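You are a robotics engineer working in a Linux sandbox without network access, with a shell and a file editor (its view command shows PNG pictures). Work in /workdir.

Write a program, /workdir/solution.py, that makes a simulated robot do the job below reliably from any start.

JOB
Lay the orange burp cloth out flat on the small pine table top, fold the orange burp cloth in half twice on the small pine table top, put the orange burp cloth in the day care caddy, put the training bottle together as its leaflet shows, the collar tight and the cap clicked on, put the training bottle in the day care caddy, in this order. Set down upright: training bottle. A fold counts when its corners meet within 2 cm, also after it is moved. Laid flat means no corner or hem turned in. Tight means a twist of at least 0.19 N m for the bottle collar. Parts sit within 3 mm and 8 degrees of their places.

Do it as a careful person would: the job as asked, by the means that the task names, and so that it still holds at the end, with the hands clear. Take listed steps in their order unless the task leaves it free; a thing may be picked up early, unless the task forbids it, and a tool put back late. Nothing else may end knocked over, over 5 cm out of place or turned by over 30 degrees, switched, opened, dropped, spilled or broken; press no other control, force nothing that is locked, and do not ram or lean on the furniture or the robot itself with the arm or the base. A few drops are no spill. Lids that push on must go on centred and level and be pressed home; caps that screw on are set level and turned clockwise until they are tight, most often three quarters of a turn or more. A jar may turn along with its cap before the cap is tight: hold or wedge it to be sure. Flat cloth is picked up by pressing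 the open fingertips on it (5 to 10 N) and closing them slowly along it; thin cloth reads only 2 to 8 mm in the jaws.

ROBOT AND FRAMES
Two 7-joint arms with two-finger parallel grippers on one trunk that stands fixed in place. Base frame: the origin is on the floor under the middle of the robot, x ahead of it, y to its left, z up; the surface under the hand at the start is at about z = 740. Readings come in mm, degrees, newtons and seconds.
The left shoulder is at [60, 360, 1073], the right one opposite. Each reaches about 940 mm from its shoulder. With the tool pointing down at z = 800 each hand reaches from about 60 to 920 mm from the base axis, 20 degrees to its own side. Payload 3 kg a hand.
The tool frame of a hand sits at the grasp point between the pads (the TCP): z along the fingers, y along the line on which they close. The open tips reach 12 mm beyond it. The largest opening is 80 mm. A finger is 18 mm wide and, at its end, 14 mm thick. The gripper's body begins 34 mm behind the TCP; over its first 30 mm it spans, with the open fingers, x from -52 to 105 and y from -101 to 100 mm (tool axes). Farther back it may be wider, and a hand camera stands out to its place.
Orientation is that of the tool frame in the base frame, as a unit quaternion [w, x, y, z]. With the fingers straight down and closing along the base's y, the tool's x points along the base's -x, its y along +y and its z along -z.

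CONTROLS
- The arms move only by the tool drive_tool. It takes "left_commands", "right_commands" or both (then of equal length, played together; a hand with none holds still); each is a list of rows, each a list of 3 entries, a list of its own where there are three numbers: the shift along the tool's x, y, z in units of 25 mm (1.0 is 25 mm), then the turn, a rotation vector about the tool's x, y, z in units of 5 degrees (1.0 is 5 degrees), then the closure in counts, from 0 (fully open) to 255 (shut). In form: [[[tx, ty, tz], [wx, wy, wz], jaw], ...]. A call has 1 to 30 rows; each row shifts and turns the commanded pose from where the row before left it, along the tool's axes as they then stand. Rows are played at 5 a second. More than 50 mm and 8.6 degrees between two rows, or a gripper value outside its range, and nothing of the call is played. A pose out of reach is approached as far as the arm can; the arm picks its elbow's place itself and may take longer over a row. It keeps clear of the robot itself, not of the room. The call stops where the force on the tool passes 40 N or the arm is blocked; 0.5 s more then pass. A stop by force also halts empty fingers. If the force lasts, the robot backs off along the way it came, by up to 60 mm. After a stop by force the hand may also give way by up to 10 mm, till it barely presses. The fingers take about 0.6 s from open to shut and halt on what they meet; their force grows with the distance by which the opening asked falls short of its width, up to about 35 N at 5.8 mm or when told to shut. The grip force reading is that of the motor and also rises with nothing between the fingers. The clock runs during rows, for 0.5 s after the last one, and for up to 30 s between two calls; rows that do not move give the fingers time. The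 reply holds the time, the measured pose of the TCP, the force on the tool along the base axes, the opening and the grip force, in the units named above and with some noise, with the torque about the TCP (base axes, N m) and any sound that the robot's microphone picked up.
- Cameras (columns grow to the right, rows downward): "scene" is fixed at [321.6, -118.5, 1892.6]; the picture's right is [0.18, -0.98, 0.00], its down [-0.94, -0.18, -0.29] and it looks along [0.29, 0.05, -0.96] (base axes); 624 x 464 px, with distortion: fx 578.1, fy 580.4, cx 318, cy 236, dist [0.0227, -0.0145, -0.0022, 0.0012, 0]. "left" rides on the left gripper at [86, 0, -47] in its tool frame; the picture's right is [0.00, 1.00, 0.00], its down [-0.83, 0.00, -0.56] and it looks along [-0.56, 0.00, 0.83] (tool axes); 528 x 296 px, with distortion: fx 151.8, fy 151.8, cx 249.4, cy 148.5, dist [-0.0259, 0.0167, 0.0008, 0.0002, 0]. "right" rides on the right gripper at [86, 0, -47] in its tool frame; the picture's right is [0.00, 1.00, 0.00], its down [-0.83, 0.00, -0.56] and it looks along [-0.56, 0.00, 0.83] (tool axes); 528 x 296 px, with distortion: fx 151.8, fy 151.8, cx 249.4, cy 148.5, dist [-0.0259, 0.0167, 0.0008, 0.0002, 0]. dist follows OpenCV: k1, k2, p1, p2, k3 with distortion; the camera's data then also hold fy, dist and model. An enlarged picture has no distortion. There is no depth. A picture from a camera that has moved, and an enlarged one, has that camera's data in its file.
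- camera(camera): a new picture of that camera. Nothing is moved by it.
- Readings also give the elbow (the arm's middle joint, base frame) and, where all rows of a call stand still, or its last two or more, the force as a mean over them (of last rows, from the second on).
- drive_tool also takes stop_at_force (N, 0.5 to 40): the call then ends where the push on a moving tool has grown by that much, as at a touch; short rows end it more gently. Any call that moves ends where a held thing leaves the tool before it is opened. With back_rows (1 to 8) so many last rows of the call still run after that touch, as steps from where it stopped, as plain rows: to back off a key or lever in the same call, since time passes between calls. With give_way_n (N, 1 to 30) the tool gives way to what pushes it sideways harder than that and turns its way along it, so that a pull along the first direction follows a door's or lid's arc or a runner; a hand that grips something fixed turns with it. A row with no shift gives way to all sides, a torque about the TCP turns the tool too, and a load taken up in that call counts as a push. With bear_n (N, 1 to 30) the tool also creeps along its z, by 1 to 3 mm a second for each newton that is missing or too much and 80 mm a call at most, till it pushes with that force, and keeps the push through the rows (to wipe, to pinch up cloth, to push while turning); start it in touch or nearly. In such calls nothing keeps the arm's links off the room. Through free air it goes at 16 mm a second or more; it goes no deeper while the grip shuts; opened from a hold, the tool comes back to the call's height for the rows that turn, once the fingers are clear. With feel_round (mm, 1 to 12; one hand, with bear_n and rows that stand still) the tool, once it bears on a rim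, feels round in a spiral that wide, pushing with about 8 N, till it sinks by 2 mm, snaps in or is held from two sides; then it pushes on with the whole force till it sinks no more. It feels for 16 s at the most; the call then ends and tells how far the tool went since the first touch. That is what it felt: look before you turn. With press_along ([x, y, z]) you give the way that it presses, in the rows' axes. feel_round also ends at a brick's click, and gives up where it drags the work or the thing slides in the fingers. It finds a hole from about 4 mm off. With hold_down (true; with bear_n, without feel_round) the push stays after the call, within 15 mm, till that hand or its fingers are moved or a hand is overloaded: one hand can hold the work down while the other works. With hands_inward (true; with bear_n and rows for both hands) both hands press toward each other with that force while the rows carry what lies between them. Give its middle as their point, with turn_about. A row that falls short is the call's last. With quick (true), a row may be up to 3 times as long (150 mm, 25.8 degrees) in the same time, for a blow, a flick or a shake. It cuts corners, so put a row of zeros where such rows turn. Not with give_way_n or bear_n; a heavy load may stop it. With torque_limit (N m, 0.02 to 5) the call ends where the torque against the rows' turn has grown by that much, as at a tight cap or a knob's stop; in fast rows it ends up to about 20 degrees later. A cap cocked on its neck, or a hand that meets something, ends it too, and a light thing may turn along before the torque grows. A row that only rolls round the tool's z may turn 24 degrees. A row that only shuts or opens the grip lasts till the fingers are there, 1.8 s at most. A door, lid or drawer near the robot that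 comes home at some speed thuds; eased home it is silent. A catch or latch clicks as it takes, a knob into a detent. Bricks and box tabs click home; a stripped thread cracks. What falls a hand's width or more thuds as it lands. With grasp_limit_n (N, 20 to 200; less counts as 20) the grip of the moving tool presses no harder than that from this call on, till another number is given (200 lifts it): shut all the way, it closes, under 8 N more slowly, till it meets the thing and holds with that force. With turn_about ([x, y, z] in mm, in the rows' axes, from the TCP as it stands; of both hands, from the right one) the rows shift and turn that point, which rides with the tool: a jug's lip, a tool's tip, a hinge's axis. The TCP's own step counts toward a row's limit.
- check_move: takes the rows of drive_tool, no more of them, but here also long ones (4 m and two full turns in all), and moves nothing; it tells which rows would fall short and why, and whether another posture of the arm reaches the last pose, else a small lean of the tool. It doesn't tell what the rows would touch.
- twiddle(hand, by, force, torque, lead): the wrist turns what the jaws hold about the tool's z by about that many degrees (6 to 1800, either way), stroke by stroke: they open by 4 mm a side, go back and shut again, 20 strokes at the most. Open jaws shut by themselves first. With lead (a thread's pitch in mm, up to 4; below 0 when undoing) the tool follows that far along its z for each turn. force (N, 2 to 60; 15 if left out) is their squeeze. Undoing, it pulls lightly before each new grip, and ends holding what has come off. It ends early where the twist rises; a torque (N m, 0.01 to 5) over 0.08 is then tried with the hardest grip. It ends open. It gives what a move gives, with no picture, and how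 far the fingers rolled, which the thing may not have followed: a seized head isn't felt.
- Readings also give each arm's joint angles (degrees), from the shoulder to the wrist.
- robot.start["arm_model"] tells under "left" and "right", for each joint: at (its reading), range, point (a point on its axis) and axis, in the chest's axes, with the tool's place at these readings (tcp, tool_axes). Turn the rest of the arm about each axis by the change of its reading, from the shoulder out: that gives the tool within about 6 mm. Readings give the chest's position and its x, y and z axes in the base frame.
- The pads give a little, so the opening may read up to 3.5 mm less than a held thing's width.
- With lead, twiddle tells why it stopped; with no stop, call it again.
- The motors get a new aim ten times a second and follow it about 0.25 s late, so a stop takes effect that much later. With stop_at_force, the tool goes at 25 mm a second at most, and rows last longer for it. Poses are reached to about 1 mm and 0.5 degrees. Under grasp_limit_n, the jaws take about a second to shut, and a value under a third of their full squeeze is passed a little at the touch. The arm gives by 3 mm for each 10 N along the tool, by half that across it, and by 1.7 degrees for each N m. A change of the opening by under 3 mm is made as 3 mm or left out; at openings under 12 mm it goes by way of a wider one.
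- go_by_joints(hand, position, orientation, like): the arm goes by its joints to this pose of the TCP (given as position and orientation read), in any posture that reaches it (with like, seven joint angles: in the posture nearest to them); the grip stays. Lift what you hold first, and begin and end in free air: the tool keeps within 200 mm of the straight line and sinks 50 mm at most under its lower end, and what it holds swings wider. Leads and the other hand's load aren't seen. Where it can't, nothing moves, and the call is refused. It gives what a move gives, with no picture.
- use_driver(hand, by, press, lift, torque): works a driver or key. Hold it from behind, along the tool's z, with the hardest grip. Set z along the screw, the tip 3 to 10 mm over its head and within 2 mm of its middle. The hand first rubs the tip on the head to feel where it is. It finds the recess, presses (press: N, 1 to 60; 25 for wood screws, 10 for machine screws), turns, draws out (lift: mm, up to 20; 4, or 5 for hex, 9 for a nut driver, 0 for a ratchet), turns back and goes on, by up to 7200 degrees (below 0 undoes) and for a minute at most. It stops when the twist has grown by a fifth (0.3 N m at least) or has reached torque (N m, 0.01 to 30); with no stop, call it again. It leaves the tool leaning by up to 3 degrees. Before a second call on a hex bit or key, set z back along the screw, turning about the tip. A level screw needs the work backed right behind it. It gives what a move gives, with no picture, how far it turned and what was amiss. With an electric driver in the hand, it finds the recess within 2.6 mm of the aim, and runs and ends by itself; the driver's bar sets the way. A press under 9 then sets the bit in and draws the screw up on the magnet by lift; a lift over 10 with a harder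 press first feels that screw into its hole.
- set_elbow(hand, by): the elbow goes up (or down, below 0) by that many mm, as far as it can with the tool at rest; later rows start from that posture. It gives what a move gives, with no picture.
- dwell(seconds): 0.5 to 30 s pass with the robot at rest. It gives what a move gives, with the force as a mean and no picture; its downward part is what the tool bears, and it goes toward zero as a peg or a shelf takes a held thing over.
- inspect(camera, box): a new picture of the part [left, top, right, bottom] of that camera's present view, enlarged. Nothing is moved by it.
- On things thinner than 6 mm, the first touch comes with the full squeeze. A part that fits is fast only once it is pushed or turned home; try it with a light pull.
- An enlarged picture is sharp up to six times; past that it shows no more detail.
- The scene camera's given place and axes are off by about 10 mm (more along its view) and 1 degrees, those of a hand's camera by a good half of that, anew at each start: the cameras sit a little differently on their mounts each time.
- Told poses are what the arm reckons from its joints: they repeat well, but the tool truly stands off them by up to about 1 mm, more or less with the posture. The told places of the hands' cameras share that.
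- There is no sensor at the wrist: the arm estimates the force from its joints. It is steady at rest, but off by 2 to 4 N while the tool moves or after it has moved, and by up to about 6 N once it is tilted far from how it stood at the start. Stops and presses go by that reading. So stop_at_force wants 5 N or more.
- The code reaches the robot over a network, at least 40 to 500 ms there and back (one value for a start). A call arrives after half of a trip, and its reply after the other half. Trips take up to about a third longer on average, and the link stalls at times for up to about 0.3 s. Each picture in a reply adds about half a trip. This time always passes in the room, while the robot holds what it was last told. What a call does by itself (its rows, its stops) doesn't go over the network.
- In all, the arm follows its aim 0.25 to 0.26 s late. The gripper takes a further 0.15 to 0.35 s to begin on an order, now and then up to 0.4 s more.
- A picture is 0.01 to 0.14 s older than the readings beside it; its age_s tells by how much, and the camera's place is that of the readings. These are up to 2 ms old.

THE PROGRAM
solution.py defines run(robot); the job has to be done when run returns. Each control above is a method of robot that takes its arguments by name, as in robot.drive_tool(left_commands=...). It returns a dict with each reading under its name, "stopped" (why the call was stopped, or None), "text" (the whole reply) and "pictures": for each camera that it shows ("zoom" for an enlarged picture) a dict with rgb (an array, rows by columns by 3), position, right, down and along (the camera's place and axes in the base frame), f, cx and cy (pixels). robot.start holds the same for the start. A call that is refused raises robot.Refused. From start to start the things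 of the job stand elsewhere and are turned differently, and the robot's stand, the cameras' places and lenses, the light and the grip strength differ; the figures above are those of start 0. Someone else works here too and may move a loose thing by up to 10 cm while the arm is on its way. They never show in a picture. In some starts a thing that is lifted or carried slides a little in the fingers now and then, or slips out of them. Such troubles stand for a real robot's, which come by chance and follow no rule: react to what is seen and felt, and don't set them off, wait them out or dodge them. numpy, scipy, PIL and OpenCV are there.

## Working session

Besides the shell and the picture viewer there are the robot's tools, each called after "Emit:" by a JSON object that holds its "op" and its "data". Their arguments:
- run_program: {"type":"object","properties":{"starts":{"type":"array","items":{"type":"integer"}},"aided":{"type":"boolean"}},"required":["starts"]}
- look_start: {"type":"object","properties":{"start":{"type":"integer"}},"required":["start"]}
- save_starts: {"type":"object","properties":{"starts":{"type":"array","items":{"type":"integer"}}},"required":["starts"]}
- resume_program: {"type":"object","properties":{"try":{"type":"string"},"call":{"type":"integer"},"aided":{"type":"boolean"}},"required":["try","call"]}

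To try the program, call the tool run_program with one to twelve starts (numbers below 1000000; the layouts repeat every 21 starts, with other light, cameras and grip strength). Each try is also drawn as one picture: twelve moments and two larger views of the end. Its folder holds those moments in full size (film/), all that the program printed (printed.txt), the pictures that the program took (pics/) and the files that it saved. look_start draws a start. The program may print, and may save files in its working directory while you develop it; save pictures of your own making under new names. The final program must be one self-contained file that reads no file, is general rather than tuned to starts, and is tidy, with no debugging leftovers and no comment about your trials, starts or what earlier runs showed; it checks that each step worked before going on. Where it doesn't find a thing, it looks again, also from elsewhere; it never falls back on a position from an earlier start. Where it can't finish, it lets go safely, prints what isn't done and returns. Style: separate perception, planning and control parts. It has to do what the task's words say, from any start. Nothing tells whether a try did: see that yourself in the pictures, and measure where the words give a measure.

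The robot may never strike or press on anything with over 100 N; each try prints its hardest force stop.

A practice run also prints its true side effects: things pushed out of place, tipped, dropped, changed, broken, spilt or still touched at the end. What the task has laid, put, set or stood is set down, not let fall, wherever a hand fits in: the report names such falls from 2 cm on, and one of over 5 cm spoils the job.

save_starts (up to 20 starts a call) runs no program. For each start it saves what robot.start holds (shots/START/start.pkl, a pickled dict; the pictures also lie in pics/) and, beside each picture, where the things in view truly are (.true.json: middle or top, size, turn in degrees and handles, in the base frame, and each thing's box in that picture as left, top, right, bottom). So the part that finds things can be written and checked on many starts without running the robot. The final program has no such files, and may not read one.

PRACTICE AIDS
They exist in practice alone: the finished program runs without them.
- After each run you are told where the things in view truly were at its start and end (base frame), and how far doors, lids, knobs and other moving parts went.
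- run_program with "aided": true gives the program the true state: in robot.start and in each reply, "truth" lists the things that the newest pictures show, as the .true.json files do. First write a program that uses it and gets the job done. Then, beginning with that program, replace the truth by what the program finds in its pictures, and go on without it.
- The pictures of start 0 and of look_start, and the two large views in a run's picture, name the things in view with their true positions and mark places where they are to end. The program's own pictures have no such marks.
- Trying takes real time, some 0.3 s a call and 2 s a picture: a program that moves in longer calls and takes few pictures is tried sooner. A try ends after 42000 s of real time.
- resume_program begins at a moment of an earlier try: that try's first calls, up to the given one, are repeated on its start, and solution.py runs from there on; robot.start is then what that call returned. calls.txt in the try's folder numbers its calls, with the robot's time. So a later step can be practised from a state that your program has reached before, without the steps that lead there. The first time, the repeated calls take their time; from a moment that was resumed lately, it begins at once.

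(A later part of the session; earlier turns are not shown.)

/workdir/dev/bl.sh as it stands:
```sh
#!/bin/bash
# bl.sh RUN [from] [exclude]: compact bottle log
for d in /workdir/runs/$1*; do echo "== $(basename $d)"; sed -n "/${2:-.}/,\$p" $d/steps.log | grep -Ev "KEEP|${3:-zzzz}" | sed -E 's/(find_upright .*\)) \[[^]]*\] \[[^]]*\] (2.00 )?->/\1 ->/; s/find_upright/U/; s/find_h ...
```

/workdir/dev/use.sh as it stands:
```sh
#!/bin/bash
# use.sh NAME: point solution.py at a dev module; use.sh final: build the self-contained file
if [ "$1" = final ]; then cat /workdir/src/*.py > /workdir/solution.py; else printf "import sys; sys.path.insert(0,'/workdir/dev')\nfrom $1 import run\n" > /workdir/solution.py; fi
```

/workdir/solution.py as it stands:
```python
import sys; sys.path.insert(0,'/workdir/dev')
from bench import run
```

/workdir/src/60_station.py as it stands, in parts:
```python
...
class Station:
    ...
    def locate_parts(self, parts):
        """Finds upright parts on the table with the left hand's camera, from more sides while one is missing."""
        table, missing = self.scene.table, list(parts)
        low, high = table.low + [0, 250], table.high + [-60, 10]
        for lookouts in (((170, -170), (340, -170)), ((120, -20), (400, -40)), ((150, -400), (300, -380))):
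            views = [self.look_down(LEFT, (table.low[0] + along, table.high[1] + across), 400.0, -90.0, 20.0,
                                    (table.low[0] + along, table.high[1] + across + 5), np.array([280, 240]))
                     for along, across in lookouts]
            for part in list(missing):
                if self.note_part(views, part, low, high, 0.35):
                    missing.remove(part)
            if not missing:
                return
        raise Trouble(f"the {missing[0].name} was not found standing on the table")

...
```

```bash
cd /workdir; dev/bl.sh 114 . "find_table|find_leaf|find_caddy|find_handles"
```

```text
== 114_start221
31 U ((bottle 740)) -> ([325.9 374.3] 0.36) (err [ 1.9 -0.7] tz 740 tilt 0)
31 U ((name band 740)) -> ([616.1 82.5] 0.65) (err [ 1.1 -1.5] tz 740 tilt 0)
31 U ((handle ring 740)) -> ([320.9 224.3] 0.61) (err [ 0.9 -0.7] tz 740 tilt 0)
31 U ((air vent 740)) -> ([415.9 266.3] 0.43) (err [ 1.9 -0.7] tz 740 tilt 0)
31 U ((nipple 740)) -> ([487.6 166.5] 0.42) (err [ 1.6 -2.5] tz 740 tilt 0)
31 U ((collar 740)) -> ([491.4 270.8] 0.50) (err [ 1.4 -0.2] tz 740 tilt 0)
31 U ((cap 740)) -> ([631.1 254. ] 0.57) (err [ 1.1 -1. ] tz 740 tilt 0)
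35 U ((name band 740)) -> ([616.6 84.8] 0.80) (err [1.6 0.8] tz 740 tilt 0)
35 hover_over left name band (0 7 -7 14 -14 20 -20 27 34) -> [616.6 84.8 763. -51.5 0. -0. ]
39 take left name band -> [616.6 84.8 763. -51.5 0. -0. ]
39 plan_parking name band -> [736.1 239.3]
45 set_down name band [736.1 239.3] 0 119.52 -> None
46 U ((name band 740)) -> ([737.9 240.8] 0.82) (err [-0.1 1.8] tz 740 tilt 0)
46 shift name band -> None
49 clear_cloth_zone -> None
53 U ((bottle 740)) -> ([323.6 372. ] 0.46) (err [-0.4 -3. ] tz 740 tilt 0)
53 hover_over left bottle (0 7 -7 14 -14 20 -20 27 34) -> [ 323.6 372. 833. -111.9 2.6 6.5]
57 take left bottle -> [ 323.6 372. 833. -111.9 2.6 6.5]
64 set_down bottle [566.1 339.3] -7 179.93 -> None
65 U ((bottle 740)) -> ([567.6 338. ] 0.76) (err [ 0.6 -1. ] tz 740 tilt 0)
65 shift bottle -> None
== 114_start234
31 U ((bottle 740)) -> ([759.1 317.6] 0.33) (err [ 3.1 -2.4] tz 740 tilt 0)
31 U ((name band 740)) -> ([692.6 58.9] 0.68) (err [-0.4 -3.1] tz 740 tilt 0)
31 U ((handle ring 740)) -> ([421.6 105.9] 0.60) (err [-0.4 -0.1] tz 740 tilt 0)
31 U ((air vent 740)) -> ([543.1 258.4] 0.40) (err [ 2.1 -0.6] tz 740 tilt 0)
31 U ((nipple 740)) -> ([578.9 51.4] 0.49) (err [-0.1 -1.6] tz 740 tilt 0)
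31 U ((collar 740)) -> ([608.4 161.9] 0.47) (err [ 0.4 -2.1] tz 740 tilt 0)
31 U ((cap 740)) -> ([702.6 214.1] 0.50) (err [ 1.6 -2.9] tz 740 tilt 0)
35 U ((nipple 740)) -> ([579.4 52.1] 0.71) (err [ 0.4 -0.9] tz 740 tilt 0)
35 hover_over left nipple (0 7 -7 14 -14 20 -20 27 34) -> [579.4 52.1 775.5 -85.7 0. -0. ]
39 take left nipple -> [579.4 52.1 775.5 -85.7 0. -0. ]
39 plan_parking nipple -> [515.1 179.9]
45 set_down nipple [515.1 179.9] 0 105.74 -> None
46 U ((nipple 740)) -> ([515.6 180.4] 0.77) (err [ 0.6 -0.6] tz 740 tilt 0)
46 shift nipple -> None
49 U ((handle ring 740)) -> ([423.4 106.4] 0.76) (err [1.4 0.4] tz 740 tilt 0)
49 hover_over left handle ring (0 7 -7 14 -14 20 -20 27 34) -> [423.4 106.4 753.5 19.9 0. 0. ]
53 take left handle ring -> [423.4 106.4 753.5 19.9 0. 0. ]
53 plan_parking handle ring -> [395.1 159.9]
59 set_down handle ring [395.1 159.9] 0 0.09 -> None
60 U ((handle ring 740)) -> ([394.1 160.1] 0.77) (err [1.1 1.1] tz 740 tilt 0)
60 shift handle ring -> None
64 U ((name band 740)) -> ([693.6 62.4] 0.79) (err [0.6 0.4] tz 740 tilt 0)
64 hover_over left name band (0 7 -7 14 -14 20 -20 27 34) -> [693.6 62.4 763. 19.5 0. 0. ]
68 take left name band -> [693.6 62.4 763. 19.5 0. 0. ]
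68 plan_parking name band -> [625.1 299.9]
75 set_down name band [625.1 299.9] 0 4.45 -> None
76 U ((name band 740)) -> ([625.9 300.4] 0.78) (err [-0.1 0.4] tz 740 tilt 0)
76 shift name band -> None
79 clear_cloth_zone -> None
83 U ((bottle 740)) -> ([756.6 318.6] 0.54) (err [ 0.6 -1.4] tz 740 tilt 0)
83 hover_over left bottle (0 7 -7 14 -14 20 -20 27 34) -> [756.6 318.6 832. -88.5 0. -0. ]
88 take left bottle -> [756.6 318.6 832. -88.5 0. -0. ]
94 set_down bottle [755.1 299.9] 0 112.47 -> None
95 U ((bottle 740)) -> ([756.1 296.9] 0.78) (err [ 1.1 -2.1] tz 740 tilt 0)
95 shift bottle -> None
== 114_start242
31 U ((bottle 740)) -> ([324.2 375.8] 0.34) (err [0.2 0.8] tz 740 tilt 0)
31 U ((name band 740)) -> ([614.7 83.3] 0.69) (err [-0.3 -0.7] tz 740 tilt 0)
31 U ((handle ring 740)) -> ([319.4 225.6] 0.69) (err [-0.6 0.6] tz 740 tilt 0)
31 U ((air vent 740)) -> ([414.4 267.3] 0.50) (err [0.4 0.3] tz 740 tilt 0)
31 U ((nipple 740)) -> ([486.9 168.3] 0.44) (err [ 0.9 -0.7] tz 740 tilt 0)
31 U ((collar 740)) -> ([490.4 271.8] 0.56) (err [0.4 0.8] tz 740 tilt 0)
31 U ((cap 740)) -> ([630.7 254.8] 0.63) (err [ 0.7 -0.2] tz 740 tilt 0)
35 U ((name band 740)) -> ([614.7 84.1] 0.83) (err [-0.3 0.1] tz 740 tilt 0)
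35 hover_over left name band (0 7 -7 14 -14 20 -20 27 34) -> [614.7 84.1 763. -51.5 0. -0. ]
39 take left name band -> [614.7 84.1 763. -51.5 0. -0. ]
39 plan_parking name band -> [735.4 240.1]
45 set_down name band [735.4 240.1] 0 119.51 -> None
46 U ((name band 740)) -> ([734.4 239.6] 0.83) (err [-0.6 -0.4] tz 740 tilt 0)
46 shift name band -> None
49 clear_cloth_zone -> None
53 U ((bottle 740)) -> ([323.4 374.3] 0.48) (err [-0.6 -0.7] tz 740 tilt 0)
53 hover_over left bottle (0 7 -7 14 -14 20 -20 27 34) -> [ 323.4 374.3 833. -111.6 2.6 6.5]
58 take left bottle -> [ 323.4 374.3 833. -111.6 2.6 6.5]
65 set_down bottle [565.4 340.1] -7 179.57 -> None
66 U ((bottle 740)) -> ([565.7 341.8] 0.79) (err [-0.3 -0.2] tz 740 tilt 0)
66 shift bottle -> None
```

```bash
cd /workdir; sed -i 's/part, low, high, 0.35)/part, low, high, 0.3)/' src/60_station.py; dev/use.sh whole
```

```text
(no output)
```

Emit:
{"op": "run_program", "data": {"starts": [222,224,225,226,229,233,238,239,242,251], "aided": true}}

```text
start 222: the program ran to its end; ended at 951 s after 647 calls; force stops 0; side effects: none; picture: runs/115_start222/film.png
truly, at the start (base frame, mm): orange burp cloth middle [585.0, -121.0, 751.0], its own corners [[493.0, -222.0, 741.0], [731.0, -282.0, 746.0], [679.0, -16.0, 741.0], [439.0, 41.0, 742.0]], 61% lying open; small pine table top top [710.0, -132.0, 740.0], turned 90.0 degrees; day caddy top [570.0, -445.0, 744.0], turned -90.0 degrees; training bottle middle [559.0, 125.0, 789.0], turned -122.0 degrees; name band middle [785.0, 65.0, 749.0], turned -173.0 degrees; handle ring middle [436.0, 135.0, 757.0], turned 164.0 degrees; air vent middle [631.0, 283.0, 751.0], turned -68.0 degrees; bottle nipple middle [504.0, 237.0,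 758.0], turned 50.0 degrees; bottle collar middle [869.0, 213.0, 752.0], turned -157.0 degrees; travel cap middle [679.0, 85.0, 761.0], turned 44.0 degrees; lemon bar middle [500.0, 433.0, 754.0], turned -89.0 degrees; chocolate chip blondie middle [610.0, 433.0, 754.0], turned -93.0 degrees; day care caddy middle [570.0, -445.0, 770.0], turned -90.0 degrees; small baking sheet middle [555.0, 470.0, 746.0], turned -90.0 degrees; fudge brownie middle [500.0, 508.0, 754.0], turned -87.0 degrees; raspberry bar middle [610.0, 508.0, 754.0], turned -91.0 degrees
truly, at the end (base frame, mm): orange burp cloth middle [585.0, -447.0, 747.0], its own corners [[497.0, -381.0, 745.0], [496.0, -384.0, 745.0], [502.0, -382.0, 748.0], [488.0, -381.0, 747.0]], 27% lying open; small pine table top top [710.0, -132.0, 740.0], turned 90.0 degrees; day caddy top [570.0, -445.0, 744.0], turned -90.0 degrees; training bottle middle [447.0, -446.0, 793.0], turned 138.0 degrees; name band middle [447.0, -446.0, 758.0], turned 34.0 degrees; handle ring middle [446.0, -445.0, 839.0], turned -4.0 degrees; bottle collar middle [447.0, -446.0, 842.0], turned 35.0 degrees; travel cap middle [447.0, -446.0, 869.0], turned -19.0 degrees; lemon bar middle [500.0, 433.0, 754.0], turned -89.0 degrees; day care caddy middle [570.0, -445.0, 770.0], turned -90.0 degrees; fudge brownie middle [500.0, 508.0, 754.0], turned -87.0 degrees; small baking sheet middle [555.0, 470.0, 746.0], turned -90.0 degrees; chocolate chip blondie middle [610.0, 433.0, 754.0], turned -93.0 degrees; raspberry bar middle [610.0, 508.0, 754.0], turned -91.0 degrees
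The job is done.

start 224: the program ran to its end; ended at 922 s after 582 calls; force stops 0; side effects: none; picture: runs/115_start224/film.png
truly, at the start (base frame, mm): orange burp cloth middle [629.0, -56.0, 751.0], its own corners [[536.0, -158.0, 741.0], [773.0, -219.0, 746.0], [724.0, 48.0, 741.0], [485.0, 107.0, 742.0]], 61% lying open; small pine table top top [710.0, -82.0, 740.0], turned 90.0 degrees; day caddy top [570.0, -395.0, 744.0], turned -90.0 degrees; training bottle middle [846.0, 275.0, 789.0], turned 49.0 degrees; name band middle [564.0, 142.0, 749.0], turned 95.0 degrees; handle ring middle [457.0, 260.0, 757.0], turned -81.0 degrees; air vent middle [542.0, 219.0, 751.0], turned -109.0 degrees; bottle nipple middle [411.0, 132.0, 758.0], turned -76.0 degrees; bottle collar middle [728.0, 118.0, 752.0], turned 86.0 degrees; travel cap middle [735.0, 286.0, 761.0], turned 0.0 degrees; bottle leaflet middle [881.0, -146.0, 873.0], turned -92.0 degrees; day care caddy middle [570.0, -395.0, 770.0], turned -90.0 degrees
truly, at the end (base frame, mm): orange burp cloth middle [585.0, -394.0, 746.0], its own corners [[489.0, -334.0, 746.0], [488.0, -336.0, 745.0], [499.0, -338.0, 748.0], [494.0, -330.0, 748.0]], 28% lying open; small pine table top top [710.0, -82.0, 740.0], turned 90.0 degrees; day caddy top [570.0, -395.0, 744.0], turned -90.0 degrees; training bottle middle [457.0, -8.0, 789.0], turned 11.0 degrees; name band middle [458.0, -8.0, 754.0], turned 59.0 degrees; handle ring middle [457.0, -8.0, 835.0], turned -125.0 degrees; air vent middle [458.0, -8.0, 839.0], turned -147.0 degrees; bottle collar middle [457.0, -8.0, 838.0], turned 5.0 degrees; travel cap middle [457.0, -8.0, 865.0], turned 2.0 degrees;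 day care caddy middle [570.0, -395.0, 770.0], turned -90.0 degrees; lemon bar middle [500.0, 483.0, 754.0], turned -89.0 degrees; fudge brownie middle [500.0, 558.0, 754.0], turned -87.0 degrees; small baking sheet middle [555.0, 520.0, 746.0], turned -90.0 degrees; chocolate chip blondie middle [610.0, 483.0, 754.0], turned -93.0 degrees; raspberry bar middle [610.0, 558.0, 754.0], turned -91.0 degrees
Stopped: a hand did not get where it was sent (out of reach).
Not done: put the bottle in the caddy.

start 225: the program ran to its end; ended at 365 s after 263 calls; force stops 0; side effects: none; picture: runs/115_start225/film.png
truly, at the start (base frame, mm): orange burp cloth middle [606.0, -103.0, 751.0], its own corners [[504.0, -196.0, 741.0], [737.0, -276.0, 746.0], [709.0, -6.0, 741.0], [475.0, 71.0, 742.0]], 59% lying open; small pine table top top [760.0, -83.0, 740.0], turned 90.0 degrees; day caddy top [620.0, -395.0, 744.0], turned -90.0 degrees; training bottle middle [621.0, 231.0, 789.0], turned 8.0 degrees; name band middle [774.0, 111.0, 749.0], turned 20.0 degrees; handle ring middle [488.0, 285.0, 757.0], turned -90.0 degrees; air vent middle [473.0, 146.0, 751.0], turned 128.0 degrees; bottle nipple middle [608.0, 147.0, 758.0], turned 151.0 degrees; bottle collar middle [636.0, 322.0, 752.0], turned -114.0 degrees; travel cap middle [807.0, 231.0, 761.0], turned -62.0 degrees; day care caddy middle [620.0, -395.0, 770.0], turned -90.0 degrees; chocolate chip blondie middle [660.0, 483.0, 754.0], turned -93.0 degrees; lemon bar middle [550.0, 483.0, 754.0], turned -89.0 degrees; small baking sheet middle [605.0, 520.0, 746.0], turned -90.0 degrees; raspberry bar middle [660.0, 558.0, 754.0], turned -91.0 degrees
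truly, at the end (base frame, mm): orange burp cloth middle [605.0, -64.0, 742.0], its own corners [[500.0, -194.0, 741.0], [760.0, -243.0, 741.0], [708.0, 123.0, 741.0], [437.0, 92.0, 741.0]], 88% lying open; small pine table top top [760.0, -83.0, 740.0], turned 90.0 degrees; day caddy top [620.0, -395.0, 744.0], turned -90.0 degrees; training bottle middle [734.0, 303.0, 789.0], turned 6.0 degrees; name band middle [774.0, 111.0, 749.0], turned 20.0 degrees; handle ring middle [488.0, 285.0, 757.0], turned -90.0 degrees; air vent middle [444.0, 172.0, 751.0], turned 128.0 degrees; bottle nipple middle [604.0, 172.0, 758.0], turned 153.0 degrees; bottle collar middle [636.0, 322.0, 752.0], turned -114.0 degrees; travel cap middle [807.0, 231.0, 761.0], turned -62.0 degrees; day care caddy middle [620.0, -395.0, 770.0], turned -90.0 degrees; lemon bar middle [550.0, 483.0, 754.0], turned -89.0 degrees; fudge brownie middle [550.0, 558.0, 754.0], turned -87.0 degrees; small baking sheet middle [605.0, 520.0, 746.0], turned -90.0 degrees; chocolate chip blondie middle [660.0, 483.0, 754.0], turned -93.0 degrees
Stopped: the cloth did not come to lie flat.
Not done: lay the cloth out flat; fold the cloth in half twice; put the cloth in the caddy; put the bottle together; put the bottle in the caddy.

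start 226: the program ran to its end; ended at 764 s after 436 calls; force stops 0; side effects: none; picture: runs/115_start226/film.png
truly, at the start (base frame, mm): orange burp cloth middle [563.0, -112.0, 751.0], its own corners [[468.0, -212.0, 741.0], [704.0, -277.0, 746.0], [660.0, -10.0, 741.0], [422.0, 53.0, 742.0]], 60% lying open; small pine table top top [710.0, -82.0, 740.0], turned 90.0 degrees; day caddy top [570.0, -395.0, 744.0], turned -90.0 degrees; training bottle middle [642.0, 142.0, 789.0], turned -60.0 degrees; name band middle [778.0, 101.0, 749.0], turned 35.0 degrees; handle ring middle [475.0, 240.0, 757.0], turned 166.0 degrees; air vent middle [464.0, 346.0, 751.0], turned 78.0 degrees; bottle nipple middle [476.0, 145.0, 758.0], turned 165.0 degrees; bottle collar middle [590.0, 269.0, 752.0], turned 18.0 degrees; travel cap middle [753.0, 310.0, 761.0], turned 30.0 degrees; day care caddy middle [570.0, -395.0, 770.0], turned -90.0 degrees; lemon bar middle [500.0, 483.0, 754.0], turned -89.0 degrees; chocolate chip blondie middle [610.0, 483.0, 754.0], turned -93.0 degrees; bottle leaflet middle [947.0, -118.0, 873.0], turned -87.0 degrees
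truly, at the end (base frame, mm): orange burp cloth middle [560.0, -112.0, 742.0], its own corners [[749.0, -171.0, 742.0], [751.0, -168.0, 741.0], [378.0, -176.0, 741.0], [377.0, -181.0, 741.0]], 51% lying open; small pine table top top [710.0, -82.0, 740.0], turned 90.0 degrees; day caddy top [570.0, -395.0, 744.0], turned -90.0 degrees; training bottle middle [746.0, 212.0, 789.0], turned -61.0 degrees; name band middle [778.0, 101.0, 749.0], turned 35.0 degrees; handle ring middle [475.0, 240.0, 757.0], turned 166.0 degrees; air vent middle [464.0, 346.0, 751.0], turned 78.0 degrees; bottle nipple middle [577.0, 170.0, 758.0], turned 162.0 degrees; bottle collar middle [590.0, 269.0, 752.0], turned 18.0 degrees; travel cap middle [753.0, 310.0, 761.0], turned 30.0 degrees; day care caddy middle [570.0, -395.0, 770.0], turned -90.0 degrees; lemon bar middle [500.0, 483.0, 754.0], turned -89.0 degrees; fudge brownie middle [500.0, 558.0, 754.0], turned -87.0 degrees; small baking sheet middle [555.0, 520.0, 746.0], turned -90.0 degrees; chocolate chip blondie middle [610.0, 483.0, 754.0], turned -93.0 degrees; raspberry bar middle [610.0, 558.0, 754.0], turned -91.0 degrees
truly, parts that move: brown pizza box inner wall turns from 90 (shut) to 0 (open) degrees: -0 at the start, -0 to -0 on the way, -0 at the end; brown pizza box wall top turns from 90 (shut) to 0 (open) degrees: -0 at the start, -0 to -0 on the way, -0 at the end
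Stopped: the cloth's hems could not be gripped.
Not done: fold the cloth in half twice; put the cloth in the caddy; put the bottle together; put the bottle in the caddy.

start 229: the program ran to its end; ended at 1039 s after 688 calls; force stops 0; side effects: none; picture: runs/115_start229/film.png
truly, at the start (base frame, mm): orange burp cloth middle [588.0, -46.0, 751.0], its own corners [[495.0, -147.0, 741.0], [732.0, -209.0, 746.0], [683.0, 58.0, 741.0], [444.0, 118.0, 743.0]], 60% lying open; small pine table top top [710.0, -82.0, 740.0], turned 90.0 degrees; day caddy top [570.0, -395.0, 744.0], turned -90.0 degrees; training bottle middle [528.0, 190.0, 789.0], turned -166.0 degrees; name band middle [654.0, 95.0, 749.0], turned 82.0 degrees; handle ring middle [398.0, 199.0, 757.0], turned -121.0 degrees; air vent middle [493.0, 342.0, 751.0], turned -48.0 degrees; bottle nipple middle [623.0, 209.0, 758.0], turned -128.0 degrees; bottle collar middle [608.0, 298.0, 752.0], turned 83.0 degrees; travel cap middle [765.0, 359.0, 761.0], turned 167.0 degrees; day care caddy middle [570.0, -395.0, 770.0], turned -90.0 degrees; lemon bar middle [500.0, 483.0, 754.0], turned -89.0 degrees; chocolate chip blondie middle [610.0, 483.0, 754.0], turned -93.0 degrees; small baking sheet middle [555.0, 520.0, 746.0], turned -90.0 degrees; fudge brownie middle [500.0, 558.0, 754.0], turned -87.0 degrees; raspberry bar middle [610.0, 558.0, 754.0], turned -91.0 degrees
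truly, at the end (base frame, mm): orange burp cloth middle [574.0, -390.0, 746.0], its own corners [[483.0, -324.0, 753.0], [482.0, -326.0, 745.0], [494.0, -332.0, 752.0], [484.0, -327.0, 753.0]], 26% lying open; small pine table top top [710.0, -82.0, 740.0], turned 90.0 degrees; day caddy top [570.0, -395.0, 744.0], turned -90.0 degrees; training bottle middle [445.0, -398.0, 793.0], turned 99.0 degrees; name band middle [445.0, -398.0, 758.0], turned 10.0 degrees; handle ring middle [444.0, -398.0, 839.0], turned 179.0 degrees; bottle nipple middle [445.0, -398.0, 863.0], turned 136.0 degrees; bottle collar middle [445.0, -398.0, 842.0], turned -136.0 degrees; travel cap middle [445.0, -398.0, 869.0], turned 112.0 degrees; day care caddy middle [570.0, -395.0, 770.0], turned -90.0 degrees; lemon bar middle [500.0, 483.0, 754.0], turned -89.0 degrees; fudge brownie middle [500.0, 558.0, 754.0], turned -87.0 degrees; small baking sheet middle [555.0, 520.0, 746.0], turned -90.0 degrees; chocolate chip blondie middle [610.0, 483.0, 754.0], turned -93.0 degrees; raspberry bar middle [610.0, 558.0, 754.0], turned -91.0 degrees
The job is done.

start 233: the program ran to its end; ended at 841 s after 573 calls; force stops 1, the hardest at 41 N; side effects: none; picture: runs/115_start233/film.png
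truly, at the start (base frame, mm): orange burp cloth middle [690.0, 0.0, 751.0], its own corners [[612.0, -114.0, 741.0], [858.0, -138.0, 746.0], [768.0, 117.0, 741.0], [522.0, 138.0, 742.0]], 60% lying open; small pine table top top [810.0, -32.0, 740.0], turned 90.0 degrees; day caddy top [670.0, -345.0, 744.0], turned -90.0 degrees; training bottle middle [731.0, 284.0, 789.0], turned -76.0 degrees; name band middle [779.0, 174.0, 749.0], turned -108.0 degrees; handle ring middle [498.0, 272.0, 757.0], turned -50.0 degrees; air vent middle [686.0, 387.0, 751.0], turned -135.0 degrees; bottle nipple middle [822.0, 292.0, 758.0], turned -51.0 degrees; bottle collar middle [635.0, 176.0, 752.0], turned 114.0 degrees; travel cap middle [545.0, 410.0, 761.0], turned -78.0 degrees; lemon bar middle [600.0, 533.0, 754.0], turned -89.0 degrees; chocolate chip blondie middle [710.0, 533.0, 754.0], turned -93.0 degrees; small baking sheet middle [655.0, 570.0, 746.0], turned -90.0 degrees; fudge brownie middle [600.0, 608.0, 754.0], turned -87.0 degrees; day care caddy middle [670.0, -345.0, 770.0], turned -90.0 degrees; raspberry bar middle [710.0, 608.0, 754.0], turned -91.0 degrees
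truly, at the end (base frame, mm): orange burp cloth middle [680.0, -348.0, 746.0], its own corners [[585.0, -284.0, 746.0], [585.0, -284.0, 745.0], [600.0, -290.0, 749.0], [586.0, -289.0, 749.0]], 27% lying open; small pine table top top [810.0, -32.0, 740.0], turned 90.0 degrees; day caddy top [669.0, -345.0, 744.0], turned -90.0 degrees; training bottle middle [545.0, -347.0, 793.0], turned -165.0 degrees; name band middle [544.0, -347.0, 758.0], turned 41.0 degrees; handle ring middle [544.0, -347.0, 839.0], turned -175.0 degrees; bottle collar middle [545.0, -347.0, 842.0], turned -33.0 degrees; travel cap middle [545.0, -347.0, 869.0], turned -132.0 degrees; day care caddy middle [669.0, -345.0, 770.0], turned -90.0 degrees; lemon bar middle [600.0, 533.0, 754.0], turned -89.0 degrees
truly, parts that move: brown pizza box right front ear turns from 90 (shut) to 0 (open) degrees: -0 at the start, -0 to -0 on the way, -0 at the end
The job is done.

start 238: the program ran to its end; ended at 583 s after 394 calls; force stops 0; side effects: none; picture: runs/115_start238/film.png
truly, at the start (base frame, mm): orange burp cloth middle [543.0, -96.0, 751.0], its own corners [[462.0, -207.0, 741.0], [704.0, -242.0, 746.0], [626.0, 17.0, 741.0], [382.0, 50.0, 742.0]], 60% lying open; small pine table top top [710.0, -82.0, 740.0], turned 90.0 degrees; day caddy top [570.0, -395.0, 744.0], turned -90.0 degrees; training bottle middle [619.0, 233.0, 789.0], turned -97.0 degrees; name band middle [771.0, 39.0, 749.0], turned 101.0 degrees; handle ring middle [464.0, 280.0, 757.0], turned 34.0 degrees; air vent middle [587.0, 312.0, 751.0], turned -27.0 degrees; bottle nipple middle [442.0, 156.0, 758.0], turned -13.0 degrees; bottle collar middle [780.0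, 288.0, 752.0], turned -25.0 degrees; travel cap middle [682.0, 316.0, 761.0], turned 10.0 degrees; lemon bar middle [500.0, 483.0, 754.0], turned -89.0 degrees; chocolate chip blondie middle [610.0, 483.0, 754.0], turned -93.0 degrees; small baking sheet middle [555.0, 520.0, 746.0], turned -90.0 degrees; fudge brownie middle [500.0, 558.0, 754.0], turned -87.0 degrees; raspberry bar middle [610.0, 558.0, 754.0], turned -91.0 degrees; day care caddy middle [570.0, -395.0, 770.0], turned -90.0 degrees
truly, at the end (base frame, mm): orange burp cloth middle [568.0, -112.0, 743.0], its own corners [[752.0, -161.0, 742.0], [751.0, -159.0, 741.0], [391.0, -167.0, 741.0], [390.0, -175.0, 741.0]], 48% lying open; small pine table top top [710.0, -82.0, 740.0], turned 90.0 degrees; day caddy top [570.0, -395.0, 744.0], turned -90.0 degrees; training bottle middle [755.0, 201.0, 789.0], turned -97.0 degrees; name band middle [771.0, 39.0, 749.0], turned 101.0 degrees; handle ring middle [464.0, 280.0, 757.0], turned 34.0 degrees; air vent middle [587.0, 312.0, 751.0], turned -27.0 degrees; bottle nipple middle [415.0, 171.0, 758.0], turned -14.0 degrees; bottle collar middle [780.0, 288.0, 752.0], turned -25.0 degrees; travel cap middle [682.0, 316.0, 761.0], turned 10.0 degrees; day care caddy middle [570.0, -395.0, 770.0], turned -90.0 degrees; lemon bar middle [500.0, 483.0, 754.0], turned -89.0 degrees; fudge brownie middle [500.0, 558.0, 754.0], turned -87.0 degrees; small baking sheet middle [555.0, 520.0, 746.0], turned -90.0 degrees; chocolate chip blondie middle [610.0, 483.0, 754.0], turned -93.0 degrees; raspberry bar middle [610.0, 558.0, 754.0], turned -91.0 degrees
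truly, parts that move: brown pizza box inner wall turns from 90 (shut) to 0 (open) degrees: -0 at the start, -0 to -0 on the way, -0 at the end; brown pizza box left front ear turns from 90 (shut) to 0 (open) degrees: -0 at the start, -0 to -0 on the way, -0 at the end; brown pizza box wall top turns from 90 (shut) to 0 (open) degrees: -0 at the start, -0 to -0 on the way, -0 at the end
Stopped: the cloth's hems could not be gripped.
Not done: fold the cloth in half twice; put the cloth in the caddy; put the bottle together; put the bottle in the caddy.

start 239: the program ran to its end; ended at 873 s after 549 calls; force stops 0; side effects: none; picture: runs/115_start239/film.png
truly, at the start (base frame, mm): orange burp cloth middle [720.0, -158.0, 751.0], its own corners [[638.0, -267.0, 741.0], [879.0, -307.0, 746.0], [805.0, -46.0, 741.0], [561.0, -10.0, 742.0]], 60% lying open; small pine table top top [810.0, -133.0, 740.0], turned 90.0 degrees; day caddy top [670.0, -445.0, 744.0], turned -90.0 degrees; training bottle middle [792.0, 252.0, 789.0], turned -177.0 degrees; name band middle [716.0, 108.0, 749.0], turned 138.0 degrees; handle ring middle [508.0, 159.0, 757.0], turned -93.0 degrees; air vent middle [554.0, 281.0, 751.0], turned 30.0 degrees; bottle nipple middle [613.0, 128.0, 758.0], turned 6.0 degrees; bottle collar middle [646.0, 210.0, 752.0], turned -45.0 degrees; travel cap middle [815.0, 132.0, 761.0], turned 134.0 degrees; lemon bar middle [600.0, 432.0, 754.0], turned -89.0 degrees; day care caddy middle [670.0, -445.0, 770.0], turned -90.0 degrees; chocolate chip blondie middle [710.0, 432.0, 754.0], turned -93.0 degrees; fudge brownie middle [600.0, 507.0, 754.0], turned -87.0 degrees; small baking sheet middle [655.0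, 470.0, 746.0], turned -90.0 degrees
truly, at the end (base frame, mm): orange burp cloth middle [680.0, -444.0, 746.0], its own corners [[584.0, -385.0, 746.0], [584.0, -385.0, 745.0], [597.0, -387.0, 749.0], [587.0, -385.0, 749.0]], 27% lying open; small pine table top top [810.0, -133.0, 740.0], turned 90.0 degrees; day caddy top [670.0, -445.0, 744.0], turned -90.0 degrees; training bottle middle [545.0, -448.0, 793.0], turned 112.0 degrees; name band middle [545.0, -447.0, 758.0], turned -11.0 degrees; handle ring middle [545.0, -448.0, 839.0], turned -177.0 degrees; bottle nipple middle [546.0, -448.0, 863.0], turned -33.0 degrees; bottle collar middle [545.0, -448.0, 842.0], turned -148.0 degrees; travel cap middle [545.0, -448.0, 870.0], turned 92.0 degrees; day care caddy middle [670.0, -445.0, 770.0], turned -90.0 degrees; lemon bar middle [600.0, 432.0, 754.0], turned -89.0 degrees; fudge brownie middle [600.0, 507.0, 754.0], turned -87.0 degrees; small baking sheet middle [655.0, 470.0, 746.0], turned -90.0 degrees
The job is done.

start 242: the program ran to its end; ended at 717 s after 483 calls; force stops 0; side effects: none; picture: runs/115_start242/film.png
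truly, at the start (base frame, mm): orange burp cloth middle [462.0, -102.0, 751.0], its own corners [[378.0, -211.0, 741.0], [620.0, -252.0, 746.0], [548.0, 9.0, 741.0], [304.0, 48.0, 742.0]], 61% lying open; small pine table top top [610.0, -82.0, 740.0], turned 90.0 degrees; day caddy top [470.0, -395.0, 744.0], turned -90.0 degrees; training bottle middle [324.0, 375.0, 789.0], turned -84.0 degrees; name band middle [615.0, 84.0, 749.0], turned -51.0 degrees; handle ring middle [320.0, 225.0, 757.0], turned 69.0 degrees; air vent middle [414.0, 267.0, 751.0], turned 94.0 degrees; bottle nipple middle [486.0, 169.0, 758.0], turned -80.0 degrees; bottle collar middle [490.0, 271.0, 752.0], turned 68.0 degrees; travel cap middle [630.0, 255.0, 761.0], turned -151.0 degrees; chocolate chip blondie middle [510.0, 483.0, 754.0], turned -93.0 degrees; day care caddy middle [470.0, -395.0, 770.0], turned -90.0 degrees; lemon bar middle [400.0, 483.0, 754.0], turned -89.0 degrees; small baking sheet middle [455.0, 520.0, 746.0], turned -90.0 degrees; raspberry bar middle [510.0, 558.0, 754.0], turned -91.0 degrees; bottle leaflet middle [813.0, -128.0, 873.0], turned -88.0 degrees
truly, at the end (base frame, mm): orange burp cloth middle [486.0, -390.0, 747.0], its own corners [[395.0, -332.0, 746.0], [394.0, -332.0, 745.0], [392.0, -336.0, 750.0], [387.0, -334.0, 747.0]], 27% lying open; small pine table top top [610.0, -82.0, 740.0], turned 90.0 degrees; day caddy top [470.0, -395.0, 744.0], turned -90.0 degrees; training bottle middle [346.0, -397.0, 793.0], turned -177.0 degrees; name band middle [346.0, -397.0, 758.0], turned -175.0 degrees; handle ring middle [346.0, -397.0, 839.0], turned -4.0 degrees; bottle nipple middle [346.0, -397.0, 863.0], turned -175.0 degrees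; bottle collar middle [346.0, -397.0, 842.0], turned -46.0 degrees; travel cap middle [346.0, -397.0, 870.0], turned 146.0 degrees; lemon bar middle [400.0, 483.0, 754.0], turned -89.0 degrees; day care caddy middle [470.0, -395.0, 770.0], turned -90.0 degrees; chocolate chip blondie middle [510.0, 483.0, 754.0], turned -93.0 degrees; small baking sheet middle [455.0, 520.0, 746.0], turned -90.0 degrees; fudge brownie middle [400.0, 558.0, 754.0], turned -87.0 degrees; raspberry bar middle [510.0, 558.0, 754.0], turned -91.0 degrees; bottle leaflet middle [813.0, -128.0, 873.0], turned -88.0 degrees
truly, parts that move: brown pizza box inner wall turns from 90 (shut) to 0 (open) degrees: -0 at the start, -0 to -0 on the way, -0 at the end
The job is done.

start 251: the program ran to its end; ended at 737 s after 433 calls; force stops 0; side effects: none; picture: runs/115_start251/film.png
truly, at the start (base frame, mm): orange burp cloth middle [495.0, -149.0, 751.0], its own corners [[394.0, -242.0, 741.0], [629.0, -319.0, 744.0], [597.0, -52.0, 741.0], [361.0, 22.0, 742.0]], 61% lying open; small pine table top top [660.0, -132.0, 740.0], turned 90.0 degrees; day caddy top [520.0, -445.0, 744.0], turned -90.0 degrees; training bottle middle [530.0, 114.0, 789.0], turned 40.0 degrees; name band middle [636.0, 302.0, 749.0], turned -3.0 degrees; handle ring middle [411.0, 173.0, 757.0], turned 125.0 degrees; air vent middle [464.0, 328.0, 751.0], turned 32.0 degrees; bottle nipple middle [535.0, 223.0, 758.0], turned 61.0 degrees; bottle collar middle [640.0, 193.0, 752.0], turned 113.0 degrees; travel cap middle [796.0, 252.0, 761.0], turned 17.0 degrees; day care caddy middle [520.0, -445.0, 770.0], turned -90.0 degrees; lemon bar middle [450.0, 433.0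, 754.0], turned -89.0 degrees; chocolate chip blondie middle [560.0, 433.0, 754.0], turned -93.0 degrees; bottle leaflet middle [848.0, -186.0, 873.0], turned -99.0 degrees; small baking sheet middle [505.0, 470.0, 746.0], turned -90.0 degrees; fudge brownie middle [450.0, 508.0, 754.0], turned -87.0 degrees
truly, at the end (base frame, mm): orange burp cloth middle [484.0, -112.0, 742.0], its own corners [[672.0, -179.0, 742.0], [671.0, -178.0, 741.0], [297.0, -164.0, 741.0], [301.0, -178.0, 741.0]], 50% lying open; small pine table top top [660.0, -132.0, 740.0], turned 90.0 degrees; day caddy top [520.0, -445.0, 744.0], turned -90.0 degrees; training bottle middle [735.0, 180.0, 789.0], turned 43.0 degrees; name band middle [636.0, 302.0, 749.0], turned -3.0 degrees; handle ring middle [411.0, 173.0, 757.0], turned 125.0 degrees; air vent middle [464.0, 328.0, 751.0], turned 32.0 degrees; bottle nipple middle [535.0, 223.0, 758.0], turned 61.0 degrees; bottle collar middle [640.0, 193.0, 752.0], turned 113.0 degrees; travel cap middle [796.0, 252.0, 761.0], turned 17.0 degrees; lemon bar middle [450.0, 433.0, 754.0], turned -89.0 degrees; day care caddy middle [520.0, -445.0, 770.0], turned -90.0 degrees; fudge brownie middle [450.0, 508.0, 754.0], turned -87.0 degrees; small baking sheet middle [505.0, 470.0, 746.0], turned -90.0 degrees; chocolate chip blondie middle [560.0, 433.0, 754.0], turned -93.0 degrees; raspberry bar middle [560.0, 508.0, 754.0], turned -91.0 degrees
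truly, parts that move: brown pizza box inner wall turns from 90 (shut) to 0 (open) degrees: -0 at the start, -0 to -0 on the way, -0 at the end
Stopped: the cloth's hems could not be gripped.
Not done: fold the cloth in half twice; put the cloth in the caddy; put the bottle together; put the bottle in the caddy.
```

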